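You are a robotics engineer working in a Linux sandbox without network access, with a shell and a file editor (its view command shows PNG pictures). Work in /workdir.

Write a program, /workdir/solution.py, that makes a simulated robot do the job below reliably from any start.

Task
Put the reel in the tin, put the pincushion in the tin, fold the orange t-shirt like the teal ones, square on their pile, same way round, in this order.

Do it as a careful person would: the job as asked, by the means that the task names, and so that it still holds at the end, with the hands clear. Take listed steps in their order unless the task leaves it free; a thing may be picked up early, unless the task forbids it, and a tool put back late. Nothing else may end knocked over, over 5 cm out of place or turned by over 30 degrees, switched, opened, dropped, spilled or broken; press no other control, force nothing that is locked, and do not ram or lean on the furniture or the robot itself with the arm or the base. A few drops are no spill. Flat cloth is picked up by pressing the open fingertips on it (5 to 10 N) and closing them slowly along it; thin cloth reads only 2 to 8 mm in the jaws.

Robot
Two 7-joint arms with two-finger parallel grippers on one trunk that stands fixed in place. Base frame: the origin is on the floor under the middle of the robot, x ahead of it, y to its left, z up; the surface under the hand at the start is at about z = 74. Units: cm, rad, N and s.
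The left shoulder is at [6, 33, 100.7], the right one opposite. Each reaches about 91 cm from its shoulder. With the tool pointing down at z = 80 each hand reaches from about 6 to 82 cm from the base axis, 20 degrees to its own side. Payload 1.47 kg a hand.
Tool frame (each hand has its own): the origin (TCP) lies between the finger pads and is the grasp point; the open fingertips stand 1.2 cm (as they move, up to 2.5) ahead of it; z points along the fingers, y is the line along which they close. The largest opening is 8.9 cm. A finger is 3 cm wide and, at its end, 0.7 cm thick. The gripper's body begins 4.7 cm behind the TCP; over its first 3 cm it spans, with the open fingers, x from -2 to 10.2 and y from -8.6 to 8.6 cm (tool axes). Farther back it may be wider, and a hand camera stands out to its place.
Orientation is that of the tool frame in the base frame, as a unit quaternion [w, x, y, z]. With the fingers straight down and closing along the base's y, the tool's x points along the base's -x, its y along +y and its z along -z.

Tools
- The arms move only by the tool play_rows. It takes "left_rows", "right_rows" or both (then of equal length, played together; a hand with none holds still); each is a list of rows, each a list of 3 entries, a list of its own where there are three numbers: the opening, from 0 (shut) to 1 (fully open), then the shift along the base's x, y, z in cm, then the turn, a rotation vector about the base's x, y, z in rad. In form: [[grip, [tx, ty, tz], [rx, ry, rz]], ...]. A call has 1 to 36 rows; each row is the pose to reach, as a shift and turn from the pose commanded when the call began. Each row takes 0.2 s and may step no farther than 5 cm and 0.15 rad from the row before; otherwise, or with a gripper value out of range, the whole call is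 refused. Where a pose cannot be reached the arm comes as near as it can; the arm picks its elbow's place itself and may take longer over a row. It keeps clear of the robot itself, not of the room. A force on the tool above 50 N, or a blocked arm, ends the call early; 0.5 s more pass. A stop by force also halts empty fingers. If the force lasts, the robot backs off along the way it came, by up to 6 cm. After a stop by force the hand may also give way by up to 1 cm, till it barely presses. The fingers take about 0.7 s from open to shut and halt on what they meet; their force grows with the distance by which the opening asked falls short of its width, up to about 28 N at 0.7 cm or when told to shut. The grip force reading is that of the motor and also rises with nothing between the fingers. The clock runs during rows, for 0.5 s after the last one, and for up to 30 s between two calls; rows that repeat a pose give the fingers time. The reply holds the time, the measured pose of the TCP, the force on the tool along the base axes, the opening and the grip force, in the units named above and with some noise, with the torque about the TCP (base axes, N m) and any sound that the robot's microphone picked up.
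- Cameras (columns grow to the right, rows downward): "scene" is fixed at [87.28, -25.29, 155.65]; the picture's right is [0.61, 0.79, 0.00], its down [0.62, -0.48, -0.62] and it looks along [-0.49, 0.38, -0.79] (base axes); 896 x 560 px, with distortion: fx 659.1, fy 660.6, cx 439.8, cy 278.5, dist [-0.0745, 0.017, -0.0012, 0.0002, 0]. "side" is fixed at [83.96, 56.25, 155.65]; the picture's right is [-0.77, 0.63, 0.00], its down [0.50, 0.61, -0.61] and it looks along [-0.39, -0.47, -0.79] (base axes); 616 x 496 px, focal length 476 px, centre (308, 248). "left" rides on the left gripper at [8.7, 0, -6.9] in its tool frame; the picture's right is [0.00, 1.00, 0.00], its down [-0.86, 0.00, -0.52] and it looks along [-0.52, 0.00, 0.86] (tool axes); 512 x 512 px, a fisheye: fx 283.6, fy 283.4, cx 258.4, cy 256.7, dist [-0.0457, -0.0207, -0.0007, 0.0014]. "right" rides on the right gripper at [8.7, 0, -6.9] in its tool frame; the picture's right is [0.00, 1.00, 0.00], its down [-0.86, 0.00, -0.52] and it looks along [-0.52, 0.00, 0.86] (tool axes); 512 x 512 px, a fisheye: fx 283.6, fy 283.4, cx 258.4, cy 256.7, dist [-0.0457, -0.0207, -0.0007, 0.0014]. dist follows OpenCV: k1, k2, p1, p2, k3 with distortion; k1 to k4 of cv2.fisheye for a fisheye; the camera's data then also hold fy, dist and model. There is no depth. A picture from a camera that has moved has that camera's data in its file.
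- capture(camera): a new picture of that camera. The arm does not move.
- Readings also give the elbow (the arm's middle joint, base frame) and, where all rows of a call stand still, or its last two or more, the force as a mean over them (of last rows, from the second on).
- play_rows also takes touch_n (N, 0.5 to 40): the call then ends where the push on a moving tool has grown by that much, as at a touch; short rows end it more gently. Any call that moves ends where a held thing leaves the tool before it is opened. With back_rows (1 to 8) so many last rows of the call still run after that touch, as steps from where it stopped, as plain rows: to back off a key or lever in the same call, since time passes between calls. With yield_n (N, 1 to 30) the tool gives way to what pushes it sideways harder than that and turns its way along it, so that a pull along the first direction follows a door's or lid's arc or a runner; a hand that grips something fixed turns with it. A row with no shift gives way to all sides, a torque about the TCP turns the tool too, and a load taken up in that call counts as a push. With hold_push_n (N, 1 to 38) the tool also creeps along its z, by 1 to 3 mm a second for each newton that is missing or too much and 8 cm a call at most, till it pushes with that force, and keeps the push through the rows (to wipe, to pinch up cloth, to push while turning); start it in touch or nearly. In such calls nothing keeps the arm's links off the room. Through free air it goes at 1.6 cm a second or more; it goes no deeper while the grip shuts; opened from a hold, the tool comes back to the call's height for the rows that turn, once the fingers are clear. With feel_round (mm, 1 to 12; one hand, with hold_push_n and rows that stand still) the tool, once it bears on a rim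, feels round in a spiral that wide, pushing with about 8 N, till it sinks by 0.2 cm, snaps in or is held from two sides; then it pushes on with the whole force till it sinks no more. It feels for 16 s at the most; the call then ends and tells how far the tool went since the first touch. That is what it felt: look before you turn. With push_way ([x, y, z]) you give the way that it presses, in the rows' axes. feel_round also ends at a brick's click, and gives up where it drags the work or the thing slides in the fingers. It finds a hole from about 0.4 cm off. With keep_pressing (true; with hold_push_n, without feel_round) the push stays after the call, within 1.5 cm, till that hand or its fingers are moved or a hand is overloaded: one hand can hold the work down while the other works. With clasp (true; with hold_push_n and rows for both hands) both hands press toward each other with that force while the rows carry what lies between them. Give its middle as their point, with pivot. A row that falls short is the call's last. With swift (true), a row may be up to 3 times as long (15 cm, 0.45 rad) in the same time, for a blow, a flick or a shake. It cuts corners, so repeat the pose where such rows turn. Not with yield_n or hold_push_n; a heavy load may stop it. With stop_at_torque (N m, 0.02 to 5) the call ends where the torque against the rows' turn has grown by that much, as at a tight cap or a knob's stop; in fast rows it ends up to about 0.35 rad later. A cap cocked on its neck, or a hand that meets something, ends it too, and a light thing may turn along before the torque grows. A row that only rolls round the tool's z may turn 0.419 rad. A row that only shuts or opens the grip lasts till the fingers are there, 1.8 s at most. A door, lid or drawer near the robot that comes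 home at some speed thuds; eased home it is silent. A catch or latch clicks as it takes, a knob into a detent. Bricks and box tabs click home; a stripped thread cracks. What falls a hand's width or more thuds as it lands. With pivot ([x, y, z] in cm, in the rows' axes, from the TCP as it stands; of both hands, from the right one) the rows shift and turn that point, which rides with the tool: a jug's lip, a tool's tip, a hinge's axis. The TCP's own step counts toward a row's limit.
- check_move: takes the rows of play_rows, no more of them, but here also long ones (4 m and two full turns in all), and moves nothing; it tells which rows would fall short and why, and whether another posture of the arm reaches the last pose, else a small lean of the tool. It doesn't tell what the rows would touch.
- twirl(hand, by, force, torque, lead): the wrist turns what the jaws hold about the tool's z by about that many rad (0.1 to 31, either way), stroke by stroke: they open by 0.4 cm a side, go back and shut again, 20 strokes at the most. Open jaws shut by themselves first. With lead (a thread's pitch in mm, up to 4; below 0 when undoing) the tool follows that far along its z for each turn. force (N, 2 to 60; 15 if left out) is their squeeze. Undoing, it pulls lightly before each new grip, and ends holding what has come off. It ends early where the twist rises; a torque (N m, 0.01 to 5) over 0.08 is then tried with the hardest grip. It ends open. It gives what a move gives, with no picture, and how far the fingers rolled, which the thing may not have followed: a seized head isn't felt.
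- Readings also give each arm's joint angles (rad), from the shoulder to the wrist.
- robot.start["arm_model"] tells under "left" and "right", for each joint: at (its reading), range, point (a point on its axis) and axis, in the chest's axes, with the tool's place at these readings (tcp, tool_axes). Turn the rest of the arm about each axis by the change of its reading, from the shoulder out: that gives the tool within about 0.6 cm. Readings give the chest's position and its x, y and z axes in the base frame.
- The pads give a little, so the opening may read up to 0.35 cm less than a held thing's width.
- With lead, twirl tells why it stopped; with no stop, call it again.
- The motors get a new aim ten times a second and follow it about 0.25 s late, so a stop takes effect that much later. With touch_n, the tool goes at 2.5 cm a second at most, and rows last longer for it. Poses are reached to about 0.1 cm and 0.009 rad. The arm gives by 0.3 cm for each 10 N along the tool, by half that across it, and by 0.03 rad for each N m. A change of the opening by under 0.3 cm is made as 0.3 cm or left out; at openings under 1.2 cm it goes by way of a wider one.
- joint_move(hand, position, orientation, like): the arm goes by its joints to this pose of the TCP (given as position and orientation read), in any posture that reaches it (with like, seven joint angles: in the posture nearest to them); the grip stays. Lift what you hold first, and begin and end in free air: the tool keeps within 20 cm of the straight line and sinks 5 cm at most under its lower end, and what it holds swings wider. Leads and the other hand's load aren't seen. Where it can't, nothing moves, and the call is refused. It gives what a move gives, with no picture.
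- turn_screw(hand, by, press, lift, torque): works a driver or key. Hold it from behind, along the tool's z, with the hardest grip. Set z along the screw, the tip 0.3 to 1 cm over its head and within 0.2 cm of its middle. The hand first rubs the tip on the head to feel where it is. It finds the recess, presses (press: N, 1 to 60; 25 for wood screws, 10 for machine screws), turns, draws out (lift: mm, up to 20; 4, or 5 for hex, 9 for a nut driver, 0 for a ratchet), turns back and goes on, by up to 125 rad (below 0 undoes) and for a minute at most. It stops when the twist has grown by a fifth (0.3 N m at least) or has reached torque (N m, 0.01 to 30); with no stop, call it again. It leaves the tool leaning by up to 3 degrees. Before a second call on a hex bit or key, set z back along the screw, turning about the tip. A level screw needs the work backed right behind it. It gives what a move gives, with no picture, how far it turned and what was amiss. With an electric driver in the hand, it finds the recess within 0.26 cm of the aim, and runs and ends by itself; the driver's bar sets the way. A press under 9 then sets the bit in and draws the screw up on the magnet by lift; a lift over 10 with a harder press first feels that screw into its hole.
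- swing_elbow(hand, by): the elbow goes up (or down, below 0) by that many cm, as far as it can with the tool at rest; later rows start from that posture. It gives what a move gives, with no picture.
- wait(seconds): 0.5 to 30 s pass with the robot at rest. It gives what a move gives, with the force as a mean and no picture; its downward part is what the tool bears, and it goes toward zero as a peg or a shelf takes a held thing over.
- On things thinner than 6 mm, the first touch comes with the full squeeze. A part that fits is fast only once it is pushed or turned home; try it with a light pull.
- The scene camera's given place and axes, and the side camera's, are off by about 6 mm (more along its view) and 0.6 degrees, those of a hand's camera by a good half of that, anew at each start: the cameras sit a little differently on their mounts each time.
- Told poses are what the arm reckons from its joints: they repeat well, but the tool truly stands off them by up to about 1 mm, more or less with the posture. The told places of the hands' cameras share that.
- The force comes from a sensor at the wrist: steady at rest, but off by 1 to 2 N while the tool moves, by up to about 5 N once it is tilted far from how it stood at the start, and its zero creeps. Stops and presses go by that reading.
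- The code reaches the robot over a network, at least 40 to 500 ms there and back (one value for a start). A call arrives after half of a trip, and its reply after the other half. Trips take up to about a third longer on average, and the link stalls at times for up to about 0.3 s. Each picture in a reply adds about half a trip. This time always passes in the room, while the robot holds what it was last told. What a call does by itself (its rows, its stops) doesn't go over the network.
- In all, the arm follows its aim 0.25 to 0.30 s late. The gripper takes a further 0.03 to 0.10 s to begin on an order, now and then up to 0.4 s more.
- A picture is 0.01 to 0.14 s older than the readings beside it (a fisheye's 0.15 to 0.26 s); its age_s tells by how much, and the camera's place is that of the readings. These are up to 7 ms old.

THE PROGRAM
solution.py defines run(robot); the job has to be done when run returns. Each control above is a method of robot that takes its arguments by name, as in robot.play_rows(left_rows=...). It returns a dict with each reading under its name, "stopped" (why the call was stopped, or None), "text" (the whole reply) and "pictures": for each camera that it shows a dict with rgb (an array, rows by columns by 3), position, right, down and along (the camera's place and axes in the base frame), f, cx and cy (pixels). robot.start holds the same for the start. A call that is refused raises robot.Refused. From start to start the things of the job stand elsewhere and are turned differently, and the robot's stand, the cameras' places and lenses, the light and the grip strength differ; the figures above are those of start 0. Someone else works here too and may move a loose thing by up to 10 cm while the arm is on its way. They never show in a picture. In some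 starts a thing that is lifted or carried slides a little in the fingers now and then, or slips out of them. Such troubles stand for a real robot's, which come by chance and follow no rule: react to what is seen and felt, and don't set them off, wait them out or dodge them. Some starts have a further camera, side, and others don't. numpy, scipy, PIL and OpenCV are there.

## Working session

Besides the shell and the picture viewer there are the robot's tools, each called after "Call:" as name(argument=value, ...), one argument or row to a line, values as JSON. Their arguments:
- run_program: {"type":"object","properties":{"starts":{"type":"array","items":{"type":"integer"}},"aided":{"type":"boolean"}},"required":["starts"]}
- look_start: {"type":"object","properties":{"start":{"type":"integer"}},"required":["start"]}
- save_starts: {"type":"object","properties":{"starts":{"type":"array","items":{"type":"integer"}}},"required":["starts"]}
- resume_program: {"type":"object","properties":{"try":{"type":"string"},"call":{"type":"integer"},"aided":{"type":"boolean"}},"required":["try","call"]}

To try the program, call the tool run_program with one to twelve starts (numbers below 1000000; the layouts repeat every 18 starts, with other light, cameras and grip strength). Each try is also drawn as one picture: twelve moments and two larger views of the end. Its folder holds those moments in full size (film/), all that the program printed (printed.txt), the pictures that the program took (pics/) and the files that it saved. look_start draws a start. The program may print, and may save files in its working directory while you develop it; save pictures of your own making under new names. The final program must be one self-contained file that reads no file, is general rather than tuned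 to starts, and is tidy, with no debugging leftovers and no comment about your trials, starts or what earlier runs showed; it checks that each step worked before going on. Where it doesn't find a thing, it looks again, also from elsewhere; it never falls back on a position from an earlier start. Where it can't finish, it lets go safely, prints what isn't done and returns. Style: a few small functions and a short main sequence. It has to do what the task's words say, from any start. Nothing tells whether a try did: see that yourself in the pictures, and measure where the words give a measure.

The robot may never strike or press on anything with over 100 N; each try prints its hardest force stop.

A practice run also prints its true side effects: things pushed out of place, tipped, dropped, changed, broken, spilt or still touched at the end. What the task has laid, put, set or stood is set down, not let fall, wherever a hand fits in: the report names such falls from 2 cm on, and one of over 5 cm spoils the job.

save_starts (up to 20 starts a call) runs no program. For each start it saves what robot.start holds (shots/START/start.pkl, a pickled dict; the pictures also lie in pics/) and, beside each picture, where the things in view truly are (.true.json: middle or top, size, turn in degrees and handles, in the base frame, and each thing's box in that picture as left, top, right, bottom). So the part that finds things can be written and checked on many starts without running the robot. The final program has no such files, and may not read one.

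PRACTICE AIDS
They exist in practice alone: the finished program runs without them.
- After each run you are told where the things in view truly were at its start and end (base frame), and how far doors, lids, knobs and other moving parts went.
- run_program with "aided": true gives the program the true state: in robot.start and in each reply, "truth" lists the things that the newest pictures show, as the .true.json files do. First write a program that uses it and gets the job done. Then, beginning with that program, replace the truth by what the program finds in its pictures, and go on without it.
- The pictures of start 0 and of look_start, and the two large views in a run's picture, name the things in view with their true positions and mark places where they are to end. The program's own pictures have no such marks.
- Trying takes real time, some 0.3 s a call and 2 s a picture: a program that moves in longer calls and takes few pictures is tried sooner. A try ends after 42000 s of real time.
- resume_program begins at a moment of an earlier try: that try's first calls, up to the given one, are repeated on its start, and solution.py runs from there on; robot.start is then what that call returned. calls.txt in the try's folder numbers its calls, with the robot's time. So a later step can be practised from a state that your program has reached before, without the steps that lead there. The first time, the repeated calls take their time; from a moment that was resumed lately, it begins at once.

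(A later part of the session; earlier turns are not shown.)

```bash
cd /workdir; cat exp.py
```

```text
VAR = { # pull, release, order, xf, cross, g
 0:('drape',1,'SHSH',7.6,'H',3.), 1:('drape',2,'SSHH',8.6,'C',3.), 5:('drape',0,'SHSH',7.6,'H',2.2), 12:('direct',1,'HSHS',8.6,'C',3.),
 15:('drape',2,'SHSH',7.6,'H',2.2), 7:('direct',0,'SSHH',8.6,'C',3.), 16:('drape',1,'SSHH',7.6,'H',2.2), 8:('slant',1,'SHSH',7.6,'C',3.),
 14:('drape',2,'SSHH',8.6,'H',3.), 2:('slant',1,'SHSH',8.6,'H',2.2), 11:('drape',2,'SHSH',8.6,'C',3.), 4:('zigzag',1,'SSHH',7.6,'H',3.)}
def T(rig):
    rig.picture('scene'); t = shirt_truth(rig)
    if t is None:
        for c in ('right','left'):
            rig.picture(c); t = t or shirt_truth(rig)
    return np.array(t['own_corners']), np.array(t['neck'])
def late():
    if time.time()-T0 > 115*60: raise Failed('late')
def run(robot):
    rig = Rig(robot); w = which(robot); V = VAR.get(w, VAR[0]); log('variant', V)
    scene = Scene(rig)
    try: job(rig, scene, V)
    except Failed as e: print(e)
def take_sleeve(rig, scene, lane):
    toward = None
    for _ in range(4):
        p, way = find_flap(scene, toward); log('flap', p.round(1), way.round(2))
        hand, side = take_flap(rig, p, way)
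        if not has_cloth(rig, hand): continue
        if hand == 'left': return side
        pass_flap(rig, scene, lane, side); toward = -scene.table.inward
    raise Failed('no flap')
def grip_point(rig, h): return rig.place(h) + 1.5*rig.turn(h).apply(UP)
def let_go(rig, hands, width, shift):
    rig.move({h: [(None,None,width), (rig.place(h)+UP*8+shift(h), None, None)] for h in hands})
def open_shirt(rig, scene, lane):
    table = scene.table
    side = take_sleeve(rig, scene, lane)
    for k in range(3):
        top = hang(rig, side); tip = lowest_tip(rig, top); oc, nk = T(rig)
        log('HANG', 'tip', None if tip is None else (tip-top).round(1), 'corners', (oc-top).round(1).tolist(), 'neck', (nk-top).round(1))
        if np.linalg.norm(oc[3]-HANG) > 9: raise Failed('not S3')
        if tip is None or np.linalg.norm(tip-oc[2]) > 3.5: log('WRONG TIP'); tip = oc[2]
        ok = take_tip(rig, tip); oc, nk = T(rig); dd = np.linalg.norm(oc-grip_point(rig,'right'), axis=1); log('GRAB', rig.opening('right'), dd.round(1))
        if ok and dd[2] < 5 and dd[1] > 3.5: break
    else: raise Failed('no sleeve')
    span = np.linalg.norm(grip_point(rig,'left')-grip_point(rig,'right'))+3
    cameras = {'left': side*table.left, 'right': table.left}
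    far = min(deepest(table, lane, span, 30), 31); d1 = np.clip(far-26, -3, 4); log('span', span, 'far', far)
    rig.move(spread(table, lane, span, cameras, [(far, 37), (far, 28), (d1, 14), (d1/2+4, 10), (9, 1.5)]), step=4.2); T(rig)
    let_go(rig, HANDS, 3.5, lambda h: table.left*SIDE[h]*2)
def pull_middle(rig, scene, lane):
    cloth, rim = look_at_shirt(scene, lane.spot(22, 0), height=42); oc, nk = T(rig); c = hem_corners(cloth, scene.table.inward)
    log('MID', lane.local(oc).round(1).tolist(), 'neck', lane.local(nk).round(1), 'seen', [lane.local(c[h]).round(1).tolist() for h in HANDS])
    now = Frame((c['left']+c['right'])/2, across(c['left']-c['right']))
    q = now.local(cloth); edge = q[abs(q[:,1]) < 2][:,0].min(); h = nearest_hand(lane.hem); p = now.spot(edge+2., 0)
    if not pinch(rig, {h: (p, astride(h, p, -now.way), 0*UP)}, 4.): log('PINCH MISSED')
    T(rig); goal = lane.spot(2., 0)
    rig.move({h: [carrying(h, p+(goal-p)*t, .6, -lane.way) for t in (.1, .4, .7, 1)]}, step=3); T(rig)
    let_go(rig, [h], 4.4, lambda h: scene.table.inward*1)
def pull_hem(rig, scene, lane, how):
    table = scene.table
    cloth, rim = look_at_shirt(scene, lane.spot(26, 0), height=40); oc, nk = T(rig); c = hem_corners(cloth, table.inward)
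    log('LAID', lane.local(oc).round(1).tolist(), 'neck', lane.local(nk).round(1), nk[2], 'seen', [lane.local(c[h]).round(1).tolist() for h in HANDS])
    if max(gap(c['left'], oc[0]), gap(c['right'], oc[1])) > 6: log('CORNERS OFF'); c = {'left': at(oc[0],TABLE), 'right': at(oc[1],TABLE)}
    now = Frame((c['left']+c['right'])/2, across(c['left']-c['right'])); g = 2.8
    if now.way @ lane.way < .7 or gap(c['left'], c['right']) < 18: raise Failed('hem not flat')
    p = {h: c[h]+now.way*2+now.left*SIDE[h]*g for h in HANDS}
    aims = {h: (p[h], astride(h, p[h], -now.way) or facing(h, p[h]+6*UP), now.left*SIDE[h]) for h in HANDS}
    if not pinch(rig, aims, g+1.6): log('PINCH MISSED'); raise Failed('hem pinch missed')
    T(rig); span = min(gap(p['left'], p['right'])+2, 32-2*g); cam = {h: table.inward for h in HANDS}
    d0 = table.depth(now.hem); goal = HEM_DEPTH-2; d = min(deepest(table, lane, span, 2), goal); log('pull to', d, 'span', span)
    lead = nearest_hand(lane.hem); shift = table.left*SIDE[lead]*(goal-d)*(.45 if how == 'slant' else .15)
    start = Frame(lane.hem-shift, lane.way)
    if how in ('drape', 'slant'):
        rig.move(spread(table, start, span, cam, [(d0-4, 10), (2, 36), (-6, 32)]), step=4.6); T(rig)
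        rig.move(spread(table, start, span, cam, [(-5, 18), (4, 7), (14, 1.5), (d, .8)] if d > 16 else [(-5, 18), (4, 7), (d, .8)]), step=4)
    else:
        rig.move(spread(table, start, span, cam, [(d0-4, 10), (2, 46)]), step=4.6); T(rig)
        if how == 'direct': rig.move(spread(table, start, span, cam, [(2, 39), (d-6, 4), (d, .8)]), step=4)
        else: rig.move(spread(table, start, span, cam, [(0, 40), (12, 27), (5, 17), (d-2, 2), (d, .8)]), step=4)
    T(rig)
    if d < goal-1 and how != 'zigzag':
        h = OTHER[lead]; here = table.spot(start.hem@table.left+SIDE[lead]*span/2, d); there = here+table.inward*(goal-d)+shift
        rig.move({h: [(None,None,3.), (rig.place(h)+3*UP-table.inward*0,None,4.), (rig.place(h)+12*UP+table.left*SIDE[h]*4,None,None)],
                  lead: [carrying(lead, here+(there-here)*t, .8, table.inward) for t in (.05, .3, 1)]}, step=4); T(rig)
        let_go(rig, [lead], 4.4, lambda h: table.inward*0)
    else: let_go(rig, HANDS, 4.4, lambda h: table.inward*0)
    if how == 'zigzag': pull_middle(rig, scene, lane)
def fold_over(rig, frame, along, edge, fold, V):
    late(); g = V[5]; d = -np.sign(edge)*frame.left; w = abs(edge)-fold
    start = frame.spot(along, edge)+g*d; end = frame.spot(along, edge)+d*(2*w-g-1.3); h = nearest_hand(start, end)
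    log('FOLD', h, np.round([along, edge, fold], 1))
    def turn_at(p, s): return Rot.from_rotvec(across(d)*np.radians(40*s*(V[1]==2)))*(upright(h,p,d) or facing(h,p))
    for k in range(2):
        if pinch(rig, {h: (start, turn_at(start+6*UP, 0), d)}, g+1.5+k): break
        log('PINCH MISSED'); start = start+d*1.
    W = arc(start, end, turn_at, 1.9 if V[1]==2 else 1.5); p, R, _ = W[-1]
    rig.move({h: W}, step=3.6); T(rig); W = [(None,None,3.5)]
    if V[1] == 1: W += [(p+d*4+UP*.3,None,None,2), (p+d*4+UP*8,None,None)]
    elif V[1] == 0: W += [(p+UP*8,None,None)]
    else: W += [(p-R.apply(UP)*3+d*2,None,None),(p+d*5+UP*9,None,None)]
    rig.move({h: W}, step=3.6)
def fold_sides(rig, scene, lane, V):
    cloth, rim = look_at_shirt(scene, lane.spot(22, 0)); oc, nk = T(rig)
    frame = fit(HALF, rim, Frame((oc[0]+oc[1])/2, nk-(oc[0]+oc[1])/2))
    res = np.percentile(abs(outside(HALF, frame.local(rim))), [50,80,95])
    log('FLAT', lane.local(frame.hem).round(1), (frame.way@lane.left).round(2), 'corners', frame.local(oc).round(1).tolist(), 'neck', frame.local(nk).round(1), 'res', res.round(1))
    if frame.local(nk)[0] < 34: raise Failed('flap not out')
    for kind, sg in zip(V[2], (-1,1,-1,1) if V[2]=='SSHH' else (-1,-1,1,1)):
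        q = frame.local(oc); S = kind == 'S'; a, e = q[(3 if sg<0 else 2) if S else (0 if sg<0 else 1)]
        if e*sg < 11: log('ALREADY IN', kind, a, e); continue
        if S: fold_over(rig, frame, a, e, 9.2+(abs(e)-25.5)/2*0, V)
        else: fold_over(rig, frame, a+2, e, V[3]-(16-abs(e))/2, V)
        cloth, rim = look_at_shirt(scene, frame.spot(22, 0), nearest_hand(frame.spot(20, sg*6)), height=40); oc, nk = T(rig); log('AFTER', kind, frame.local(oc).round(1).tolist(), oc[:,2], frame.local(nk).round(1))
    return frame, cloth
def fold_across(rig, scene, frame, cloth, V):
    late(); q = frame.local(cloth); mid = [(lambda y:(y.max()+y.min())/2)(q[abs(q[:,0]-a)<2][:,1]) for a in (8,33)]
    way = level(frame.spot(33,mid[1])-frame.spot(8,mid[0])); frame = Frame(frame.spot(8,mid[0])-8*way, way)
    q = frame.local(cloth); frame = Frame(frame.spot(q[abs(q[:,1])<3][:,0].min(),0), way); q = frame.local(cloth)
    log('STRIP', frame.hem.round(1), way.round(2), q[:,0].max(), [np.ptp(q[abs(q[:,0]-a)<1][:,1]).round(1) for a in (3,12,21,30,37)])
    if V[4] == 'H':
        start, end, d = frame.spot(2.2, 0), frame.spot(39-2.2-1, 0), way; h = nearest_hand(start, end)
        def turn_at(p, s): return (s == 0 and squared(h, p, -way, -way)) or squared(h, p, -way, outward(h,p), 15) or facing(h,p)
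        ok = pinch(rig, {h: (start, turn_at(start+5*UP, 0), 0*UP)}, 6.)
    else:
        start, end, d = frame.spot(35.5, 0), frame.spot(4, 0), -way; h = nearest_hand(start, end); cam = beside(h, start, way)
        def turn_at(p, s): return squared(h, p, cam, outward(h,p)) or facing(h,p)
        ok = pinch(rig, {h: (start, turn_at(start+5*UP, 0), d)}, 6.)
    log('cross pinch', ok, rig.opening(h)); T(rig)
    W = arc(start, end, turn_at, 2.8); p = W[-1][0]
    rig.move({h: W[:3]}, step=3.6); T(rig)
    rig.move({h: W[3:]}, step=3.6); T(rig)
    rig.move({h: [(None,None,4.),(p+d*4+UP*.3,None,None,2),(p+d*4+UP*9,None,None)]}, step=3.6)
    return frame if V[4] == 'H' else Frame(frame.spot(42,0), -way)
def transfer(rig, scene, frame, V):
    pile = scene.find('pile'); way = frame.way
    h = nearest_hand(frame.spot(20,0), pile.middle+pile.way*11)
    cloth, rim = look_at_shirt(scene, frame.spot(30,0), h, 38, 1.5); T(rig); late()
    q = frame.local(cloth); a0, a1 = q[abs(q[:,1])<4][:,0].min(), q[:,0].max(); y = q[q[:,0]<a0+8][:,1]; Lb = 22.
    log('BUNDLE', a0, a1-a0, np.ptp(q[:,1]), np.ptp(y))
    start = frame.spot(a0+4., (y.max()+y.min())/2); near = pile.middle-pile.way*(Lb/2)
    cam = beside(h, start, way); sg = np.sign(cam@scene.table.left)
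    R = upright(h, start+5*UP, way) or squared(h, start+5*UP, cam, outward(h,start))
    ok = pinch(rig, {h: (start, R, way)}, 6.4); log('bundle pinch', ok, rig.opening(h)); T(rig)
    def over(u, H):
        p = near+pile.way*u
        return carrying(h, p, 4.2+H, across(pile.way)*sg)
    rig.move({h: [(rig.place(h)+UP*5+way,None,None), carrying(h, start+way*Lb*.6, Lb+7, cam)]}, step=3.6); T(rig)
    rig.move({h: [over(Lb+3, Lb+2)]}); T(rig)
    W = [over(Lb+1, Lb-4), over(Lb*.5, Lb*.42), over(3.2, 1.8)]; p = W[-1][0]
    rig.move({h: W}, step=2.8); T(rig)
    rig.move({h: [(None,None,6.),(p-pile.way*2+UP*2,None,None),(p-pile.way*3+UP*10,None,None)]}, step=3)
    scene.view(pile.middle, 36, h); T(rig)
def job(rig, scene, V):
    for n in ('reel', 'pincushion'): put_in_tin(rig, scene, n)
    scene.find('pile'); lane = choose_lane(scene); log('lane', lane.hem.round(1)); clear_lane(rig, scene, lane)
    open_shirt(rig, scene, lane)
    pull_hem(rig, scene, lane, V[0])
    frame, cloth = fold_sides(rig, scene, lane, V)
    frame = fold_across(rig, scene, frame, cloth, V)
    transfer(rig, scene, frame, V)
```

Call:
run_program(
  starts=[0,1,5,12,15,7,16,8,14,2,11,4],
  aided=true,
)

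```text
start 0: the program ran to its end; ended at 304 s after 148 calls; force stops 0; side effects: none; picture: runs/009_start0/film.png
truly, at the start (base frame, cm): reel middle [50.7, 7.6, 75.5], turned -60.0 degrees; mending tin top [57.6, 35.3, 74.4], turned -57.0 degrees; pincushion middle [48.1, -13.1, 75.6], turned 76.0 degrees; orange t-shirt middle [64.8, -6.5, 76.6], its own corners (two of the hem, then the upper outer ends) [[66.3, -7.7, 74.1], [64.6, -1.2, 74.1], [63.5, 2.9, 74.5], [69.1, -15.4, 74.1]], the middle of its top edge [67.9, 4.5, 74.1], 24% lying open; tin middle [57.6, 35.3, 75.7], turned -57.0 degrees
truly, at the end (base frame, cm): reel middle [55.3, 33.8, 75.9], turned -57.0 degrees; mending tin top [57.6, 35.3, 74.4], turned -57.0 degrees; pincushion middle [60.1, 37.0, 76.0], turned 157.0 degrees; orange t-shirt middle [79.0, -35.5, 79.6], its own corners (two of the hem, then the upper outer ends) [[82.1, -24.3, 79.1], [84.1, -34.0, 78.9], [91.2, -37.9, 76.4], [82.1, -23.6, 76.9]], the middle of its top edge [86.6, -32.5, 80.5], 28% lying open; folded teal t-shirt middle [78.1, -36.8, 77.1], turned -56.0 degrees; folded teal t-shirt middle [79.3, -37.2, 75.0], turned -59.0 degrees

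start 1: the program ran to its end; ended at 224 s after 138 calls; force stops 0; side effects: none; picture: runs/009_start1/film.png
truly, at the start (base frame, cm): reel middle [49.8, 26.4, 75.5], turned -36.0 degrees; mending tin top [59.5, 43.6, 74.4], turned -48.0 degrees; pincushion middle [53.9, -17.9, 75.6], turned 157.0 degrees; orange t-shirt middle [59.5, 6.0, 76.6], its own corners (two of the hem, then the upper outer ends) [[61.1, 4.9, 74.1], [59.1, 11.3, 74.1], [57.8, 15.3, 74.5], [64.3, -2.7, 74.1]], the middle of its top edge [62.2, 17.2, 74.1], 23% lying open; tin middle [59.5, 43.6, 75.7], turned -48.0 degrees
truly, at the end (base frame, cm): reel middle [57.6, 41.8, 75.9], turned -48.0 degrees; mending tin top [59.5, 43.6, 74.4], turned -48.0 degrees; pincushion middle [61.5, 45.7, 76.0], turned -115.0 degrees; orange t-shirt middle [79.6, -33.0, 79.7], its own corners (two of the hem, then the upper outer ends) [[84.2, -23.5, 78.7], [84.8, -33.2, 78.4], [85.6, -30.6, 78.3], [84.1, -21.6, 76.4]], the middle of its top edge [87.2, -28.9, 79.1], 29% lying open; folded teal t-shirt middle [76.8, -33.6, 77.1], turned -63.0 degrees; folded teal t-shirt middle [78.0, -34.1, 75.0], turned -66.0 degrees

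start 5: the program ran to its end; ended at 158 s after 83 calls; force stops 0; side effects: none; picture: runs/009_start5/film.png
truly, at the start (base frame, cm): reel middle [56.3, 12.7, 75.5], turned 171.0 degrees; mending tin top [69.9, 34.1, 74.4], turned -158.0 degrees; pincushion middle [60.6, -5.0, 75.6], turned 107.0 degrees; orange t-shirt middle [75.4, 12.3, 76.6], its own corners (two of the hem, then the upper outer ends) [[77.3, 12.4, 74.1], [71.9, 16.3, 74.1], [68.4, 18.8, 74.5], [84.4, 8.2, 74.1]], the middle of its top edge [70.8, 22.9, 74.1], 24% lying open
truly, at the end (base frame, cm): reel middle [68.9, 28.4, 75.9], turned 39.0 degrees; mending tin top [67.2, 30.5, 74.4], turned -141.0 degrees; pincushion middle [64.7, 32.0, 76.0], turned 93.0 degrees; orange t-shirt middle [58.6, -7.0, 74.1], its own corners (two of the hem, then the upper outer ends) [[58.6, -10.6, 74.4], [86.0, -7.2, 74.6], [53.6, -20.8, 74.6], [47.1, 2.1, 63.2]], the middle of its top edge [44.8, -10.8, 71.7], 41% lying open
flap not out

start 12: the program ran to its end; ended at 259 s after 148 calls; force stops 0; side effects: none; picture: runs/009_start12/film.png
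truly, at the start (base frame, cm): reel middle [52.4, 11.5, 75.5], turned -138.0 degrees; mending tin top [59.9, 36.0, 74.4], turned 161.0 degrees; pincushion middle [48.2, -12.5, 75.6], turned -113.0 degrees; orange t-shirt middle [69.4, -0.4, 76.6], its own corners (two of the hem, then the upper outer ends) [[71.2, -0.7, 74.1], [66.9, 4.4, 74.1], [64.2, 7.6, 74.5], [77.1, -6.6, 74.1]], the middle of its top edge [67.5, 11.0, 74.1], 24% lying open; tin middle [59.9, 36.0, 75.7], turned 161.0 degrees
truly, at the end (base frame, cm): reel middle [58.9, 33.4, 75.9], turned -19.0 degrees; mending tin top [60.0, 36.0, 74.4], turned 161.0 degrees; pincushion middle [60.8, 39.0, 76.0], turned 6.0 degrees; orange t-shirt middle [77.1, -31.9, 79.6], its own corners (two of the hem, then the upper outer ends) [[85.5, -21.5, 76.8], [84.4, -30.4, 78.3], [73.0, -32.7, 80.8], [82.4, -18.8, 75.2]], the middle of its top edge [87.9, -35.9, 77.4], 29% lying open; folded teal t-shirt middle [75.6, -31.1, 77.1], turned -62.0 degrees; folded teal t-shirt middle [76.9, -31.7, 75.0], turned -65.0 degrees

start 15: the program ran to its end; ended at 306 s after 152 calls; force stops 0; side effects: none; picture: runs/009_start15/film.png
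truly, at the start (base frame, cm): reel middle [53.4, 16.7, 75.5], turned 144.0 degrees; mending tin top [75.9, 35.5, 74.4], turned -151.0 degrees; pincushion middle [66.6, -7.8, 75.6], turned 86.0 degrees; orange t-shirt middle [76.3, 7.3, 76.6], its own corners (two of the hem, then the upper outer ends) [[78.0, 6.4, 74.1], [75.4, 12.6, 74.1], [73.7, 16.5, 74.5], [81.8, -0.9, 74.1]], the middle of its top edge [77.9, 18.7, 74.1], 24% lying open; folded teal t-shirt middle [66.5, -26.9, 77.1], turned -56.0 degrees; folded teal t-shirt middle [67.6, -27.3, 75.0], turned -59.0 degrees
truly, at the end (base frame, cm): reel middle [74.7, 38.2, 75.9], turned -151.0 degrees; mending tin top [75.9, 35.5, 74.4], turned -151.0 degrees; pincushion middle [77.6, 33.3, 76.0], turned 62.0 degrees; orange t-shirt middle [69.3, -25.0, 80.0], its own corners (two of the hem, then the upper outer ends) [[76.3, -19.2, 77.3], [75.2, -26.8, 78.3], [80.2, -20.9, 78.7], [69.0, -14.0, 74.1]], the middle of its top edge [76.2, -25.1, 80.1], 28% lying open; folded teal t-shirt middle [66.5, -26.9, 77.1], turned -56.0 degrees; folded teal t-shirt middle [67.6, -27.3, 75.0], turned -59.0 degrees

start 7: the program ran to its end; ended at 229 s after 141 calls; force stops 0; side effects: none; picture: runs/009_start7/film.png
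truly, at the start (base frame, cm): reel middle [51.0, 28.7, 75.5], turned 43.0 degrees; mending tin top [54.7, 47.5, 74.4], turned -63.0 degrees; pincushion middle [48.4, -28.3, 75.6], turned -25.0 degrees; orange t-shirt middle [62.7, 9.2, 76.6], its own corners (two of the hem, then the upper outer ends) [[64.4, 8.4, 74.1], [61.3, 14.3, 74.1], [59.2, 18.0, 74.5], [68.9, 1.5, 74.1]], the middle of its top edge [63.2, 20.7, 74.1], 24% lying open; tin middle [54.7, 47.5, 75.7], turned -63.0 degrees; folded teal t-shirt middle [69.1, -16.2, 77.1], turned -110.0 degrees; folded teal t-shirt middle [69.6, -16.9, 75.0], turned -113.0 degrees
truly, at the end (base frame, cm): reel middle [54.7, 49.9, 75.9], turned -63.0 degrees; mending tin top [56.4, 51.4, 74.4], turned -63.0 degrees; pincushion middle [59.1, 53.2, 76.0], turned 58.0 degrees; orange t-shirt middle [64.1, -16.8, 79.6], its own corners (two of the hem, then the upper outer ends) [[80.2, -17.8, 78.3], [69.3, -17.5, 78.3], [67.9, -21.9, 78.9], [71.5, -21.6, 78.2]], the middle of its top edge [66.5, -22.6, 80.8], 25% lying open; folded teal t-shirt middle [69.1, -16.2, 77.1], turned -110.0 degrees; folded teal t-shirt middle [69.6, -16.9, 75.0], turned -113.0 degrees

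start 16: the program ran to its end; ended at 254 s after 148 calls; force stops 0; side effects: none; picture: runs/009_start16/film.png
truly, at the start (base frame, cm): reel middle [55.1, 12.6, 75.5], turned -108.0 degrees; mending tin top [65.4, 29.3, 74.4], turned -125.0 degrees; pincushion middle [56.0, -23.0, 75.6], turned 177.0 degrees; orange t-shirt middle [70.6, -17.8, 76.6], its own corners (two of the hem, then the upper outer ends) [[72.5, -18.0, 74.1], [67.7, -13.3, 74.1], [64.7, -10.3, 74.5], [78.9, -23.2, 74.1]], the middle of its top edge [67.7, -6.6, 74.1], 24% lying open; tin middle [65.4, 29.3, 75.7], turned -125.0 degrees
truly, at the end (base frame, cm): reel middle [63.2, 30.8, 75.9], turned -125.0 degrees; mending tin top [65.5, 29.3, 74.4], turned -125.0 degrees; pincushion middle [68.0, 27.4, 76.0], turned -179.0 degrees; orange t-shirt middle [78.9, -38.7, 79.9], its own corners (two of the hem, then the upper outer ends) [[87.9, -36.6, 78.3], [86.9, -43.7, 78.3], [88.8, -48.7, 76.5], [75.9, -38.9, 78.8]], the middle of its top edge [85.0, -41.0, 79.5], 26% lying open; folded teal t-shirt middle [78.0, -38.8, 77.1], turned -106.0 degrees; folded teal t-shirt middle [78.7, -39.9, 75.0], turned -109.0 degrees

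start 8: the program ran to its end; ended at 240 s after 151 calls; force stops 0; side effects: none; picture: runs/009_start8/film.png
truly, at the start (base frame, cm): reel middle [61.9, 41.8, 75.5], turned -68.0 degrees; mending tin top [60.4, 58.0, 74.4], turned 94.0 degrees; pincushion middle [57.5, 9.3, 75.6], turned 101.0 degrees; orange t-shirt middle [78.4, 22.1, 76.6], its own corners (two of the hem, then the upper outer ends) [[80.3, 22.2, 74.1], [74.9, 26.2, 74.1], [71.5, 28.7, 74.5], [87.3, 17.8, 74.1]], the middle of its top edge [73.9, 32.7, 74.1], 24% lying open; folded teal t-shirt middle [76.4, -2.6, 77.1], turned -56.0 degrees; tin middle [60.4, 58.0, 75.7], turned 94.0 degrees; folded teal t-shirt middle [77.6, -3.0, 75.0], turned -58.0 degrees
truly, at the end (base frame, cm): reel middle [61.3, 62.2, 75.9], turned 94.0 degrees; mending tin top [64.2, 62.1, 74.4], turned 94.0 degrees; pincushion middle [67.0, 62.5, 76.0], turned 128.0 degrees; orange t-shirt middle [77.5, -3.2, 80.3], its own corners (two of the hem, then the upper outer ends) [[81.9, 3.4, 78.5], [82.5, -2.0, 78.5], [82.6, 1.6, 80.3], [70.0, -5.0, 81.9]], the middle of its top edge [89.0, 0.5, 77.2], 24% lying open; folded teal t-shirt middle [76.5, -2.9, 77.1], turned -56.0 degrees; folded teal t-shirt middle [77.6, -3.0, 75.0], turned -58.0 degrees

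start 14: the program ran to its end; ended at 167 s after 97 calls; force stops 0; side effects: none; picture: runs/009_start14/film.png
truly, at the start (base frame, cm): reel middle [56.3, 28.4, 75.5], turned 145.0 degrees; mending tin top [60.6, 50.6, 74.4], turned 23.0 degrees; pincushion middle [47.6, 16.8, 75.6], turned 133.0 degrees; orange t-shirt middle [69.1, 22.1, 76.6], its own corners (two of the hem, then the upper outer ends) [[70.8, 21.2, 74.1], [68.2, 27.4, 74.1], [66.5, 31.2, 74.5], [74.7, 13.9, 74.1]], the middle of its top edge [70.6, 33.5, 74.1], 24% lying open; tin middle [60.6, 50.6, 75.7], turned 23.0 degrees; folded teal t-shirt middle [71.0, -4.2, 77.1], turned -86.0 degrees; folded teal t-shirt middle [72.4, -4.7, 75.0], turned -89.0 degrees
truly, at the end (base frame, cm): reel middle [65.8, 45.9, 75.9], turned -66.0 degrees; mending tin top [64.1, 50.7, 74.4], turned 24.0 degrees; pincushion middle [65.8, 49.7, 76.0], turned 66.0 degrees; orange t-shirt middle [51.9, 13.5, 73.7], its own corners (two of the hem, then the upper outer ends) [[50.4, 12.9, 75.3], [78.2, 11.2, 74.8], [44.8, 3.6, 74.5], [41.6, 12.8, 60.3]], the middle of its top edge [37.9, 12.5, 71.5], 35% lying open
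flap not out

start 2: the program crashed; ended at 244 s after 110 calls; force stops 0; side effects: none; picture: runs/009_start2/film.png
truly, at the start (base frame, cm): reel middle [61.7, -15.6, 75.5], turned -164.0 degrees; mending tin top [76.4, -19.0, 74.4], turned 63.0 degrees; pincushion middle [43.1, -32.6, 75.6], turned 130.0 degrees; orange t-shirt middle [60.2, -41.2, 76.6], its own corners (two of the hem, then the upper outer ends) [[60.9, -43.0, 74.1], [62.6, -36.5, 74.1], [63.6, -32.4, 74.5], [59.7, -51.1, 74.1]], the middle of its top edge [68.3, -33.1, 74.1], 24% lying open; folded teal t-shirt middle [43.4, -75.6, 77.1], turned -165.0 degrees; tin middle [76.4, -19.0, 75.7], turned 63.0 degrees; folded teal t-shirt middle [43.1, -76.4, 75.0], turned -168.0 degrees
truly, at the end (base frame, cm): reel middle [73.3, -17.7, 75.9], turned 63.0 degrees; mending tin top [76.4, -19.0, 74.4], turned 63.0 degrees; pincushion middle [78.6, -20.4, 76.0], turned 102.0 degrees; orange t-shirt middle [46.3, -41.4, 74.6], its own corners (two of the hem, then the upper outer ends) [[71.0, -41.8, 75.8], [63.4, -52.1, 76.8], [29.6, -44.2, 74.1], [39.2, -36.2, 76.0]], the middle of its top edge [30.5, -31.9, 71.5], 62% lying open
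Traceback (most recent call last):
  File "solution.py", line 965, in run
    try: job(rig, scene, V)
         ~~~^^^^^^^^^^^^^^^
  File "solution.py", line 1104, in job
    frame = fold_across(rig, scene, frame, cloth, V)
  File "solution.py", line 1064, in fold_across
    log('STRIP', frame.hem.round(1), way.round(2), q[:,0].max(), [np.ptp(q[abs(q[:,0]-a)<1][:,1]).round(1) for a in (3,12,21,30,37)])
                                                                  ~~~~~~^^^^^^^^^^^^^^^^^^^^^^^^^
ValueError: zero-size array to reduction operation maximum which has no identity

start 11: the program crashed; ended at 237 s after 123 calls; force stops 0; side effects: none; picture: runs/009_start11/film.png
truly, at the start (base frame, cm): reel middle [60.6, -30.7, 75.5], turned 53.0 degrees; mending tin top [71.3, -22.1, 74.4], turned 60.0 degrees; pincushion middle [30.5, -47.6, 75.6], turned -128.0 degrees; orange t-shirt middle [55.5, -46.8, 76.6], its own corners (two of the hem, then the upper outer ends) [[56.1, -48.5, 74.1], [58.3, -42.2, 74.1], [59.7, -38.2, 74.5], [54.1, -56.5, 74.1]], the middle of its top edge [64.3, -39.4, 74.1], 24% lying open; folded teal t-shirt middle [37.5, -73.2, 77.1], turned -143.0 degrees; tin middle [71.3, -22.1, 75.7], turned 60.0 degrees; folded teal t-shirt middle [37.1, -74.8, 75.0], turned -146.0 degrees
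truly, at the end (base frame, cm): reel middle [69.1, -20.6, 75.9], turned 60.0 degrees; mending tin top [71.4, -22.1, 74.4], turned 60.0 degrees; pincushion middle [74.5, -23.6, 76.0], turned -129.0 degrees; orange t-shirt middle [39.9, -46.2, 74.5], its own corners (two of the hem, then the upper outer ends) [[64.3, -47.2, 75.2], [57.2, -58.7, 75.4], [22.8, -51.4, 74.8], [33.9, -38.4, 76.6]], the middle of its top edge [24.6, -38.4, 70.1], 61% lying open; folded teal t-shirt middle [37.5, -73.2, 77.1], turned -143.0 degrees; folded teal t-shirt middle [37.1, -74.8, 75.0], turned -146.0 degrees
Traceback (most recent call last):
  File "solution.py", line 965, in run
    try: job(rig, scene, V)
         ~~~^^^^^^^^^^^^^^^
  File "solution.py", line 1104, in job
    frame = fold_across(rig, scene, frame, cloth, V)
  File "solution.py", line 1061, in fold_across
    late(); q = frame.local(cloth); mid = [(lambda y:(y.max()+y.min())/2)(q[abs(q[:,0]-a)<2][:,1]) for a in (8,33)]
                                           ~~~~~~~~~~~~~~~~~~~~~~~~~~~~~~^^^^^^^^^^^^^^^^^^^^^^^^^
  File "solution.py", line 1061, in <lambda>
    late(); q = frame.local(cloth); mid = [(lambda y:(y.max()+y.min())/2)(q[abs(q[:,0]-a)<2][:,1]) for a in (8,33)]
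                                                      ~~~~~^^
ValueError: zero-size array to reduction operation maximum which has no identity

start 4: the program ran to its end; ended at 177 s after 102 calls; force stops 0; side effects: order tee on the floor; picture: runs/009_start4/film.png
truly, at the start (base frame, cm): reel middle [71.8, -35.7, 75.5], turned 11.0 degrees; mending tin top [74.6, -16.7, 74.4], turned -87.0 degrees; pincushion middle [41.1, -47.3, 75.6], turned 77.0 degrees; orange t-shirt middle [57.5, -54.3, 76.6], its own corners (two of the hem, then the upper outer ends) [[58.1, -56.2, 74.1], [60.6, -50.0, 74.1], [62.1, -46.0, 74.5], [55.6, -64.1, 74.1]], the middle of its top edge [66.7, -47.4, 74.1], 24% lying open; folded teal t-shirt middle [46.5, -79.6, 77.1], turned -160.0 degrees; folded teal t-shirt middle [46.4, -80.4, 75.0], turned -162.0 degrees; tin middle [74.6, -16.7, 75.7], turned -87.0 degrees
truly, at the end (base frame, cm): reel middle [71.6, -16.9, 75.9], turned -87.0 degrees; mending tin top [74.6, -16.6, 74.4], turned -87.0 degrees; pincushion middle [77.3, -16.3, 76.0], turned 105.0 degrees; orange t-shirt middle [49.8, -23.9, 2.2], its own corners (two of the hem, then the upper outer ends) [[55.1, -26.9, 1.6], [37.5, -40.0, 1.0], [41.0, -34.1, 0.1], [67.6, -13.3, 0.1]], the middle of its top edge [54.1, -18.8, 0.2], 25% lying open
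the shirt is not where it was laid
```

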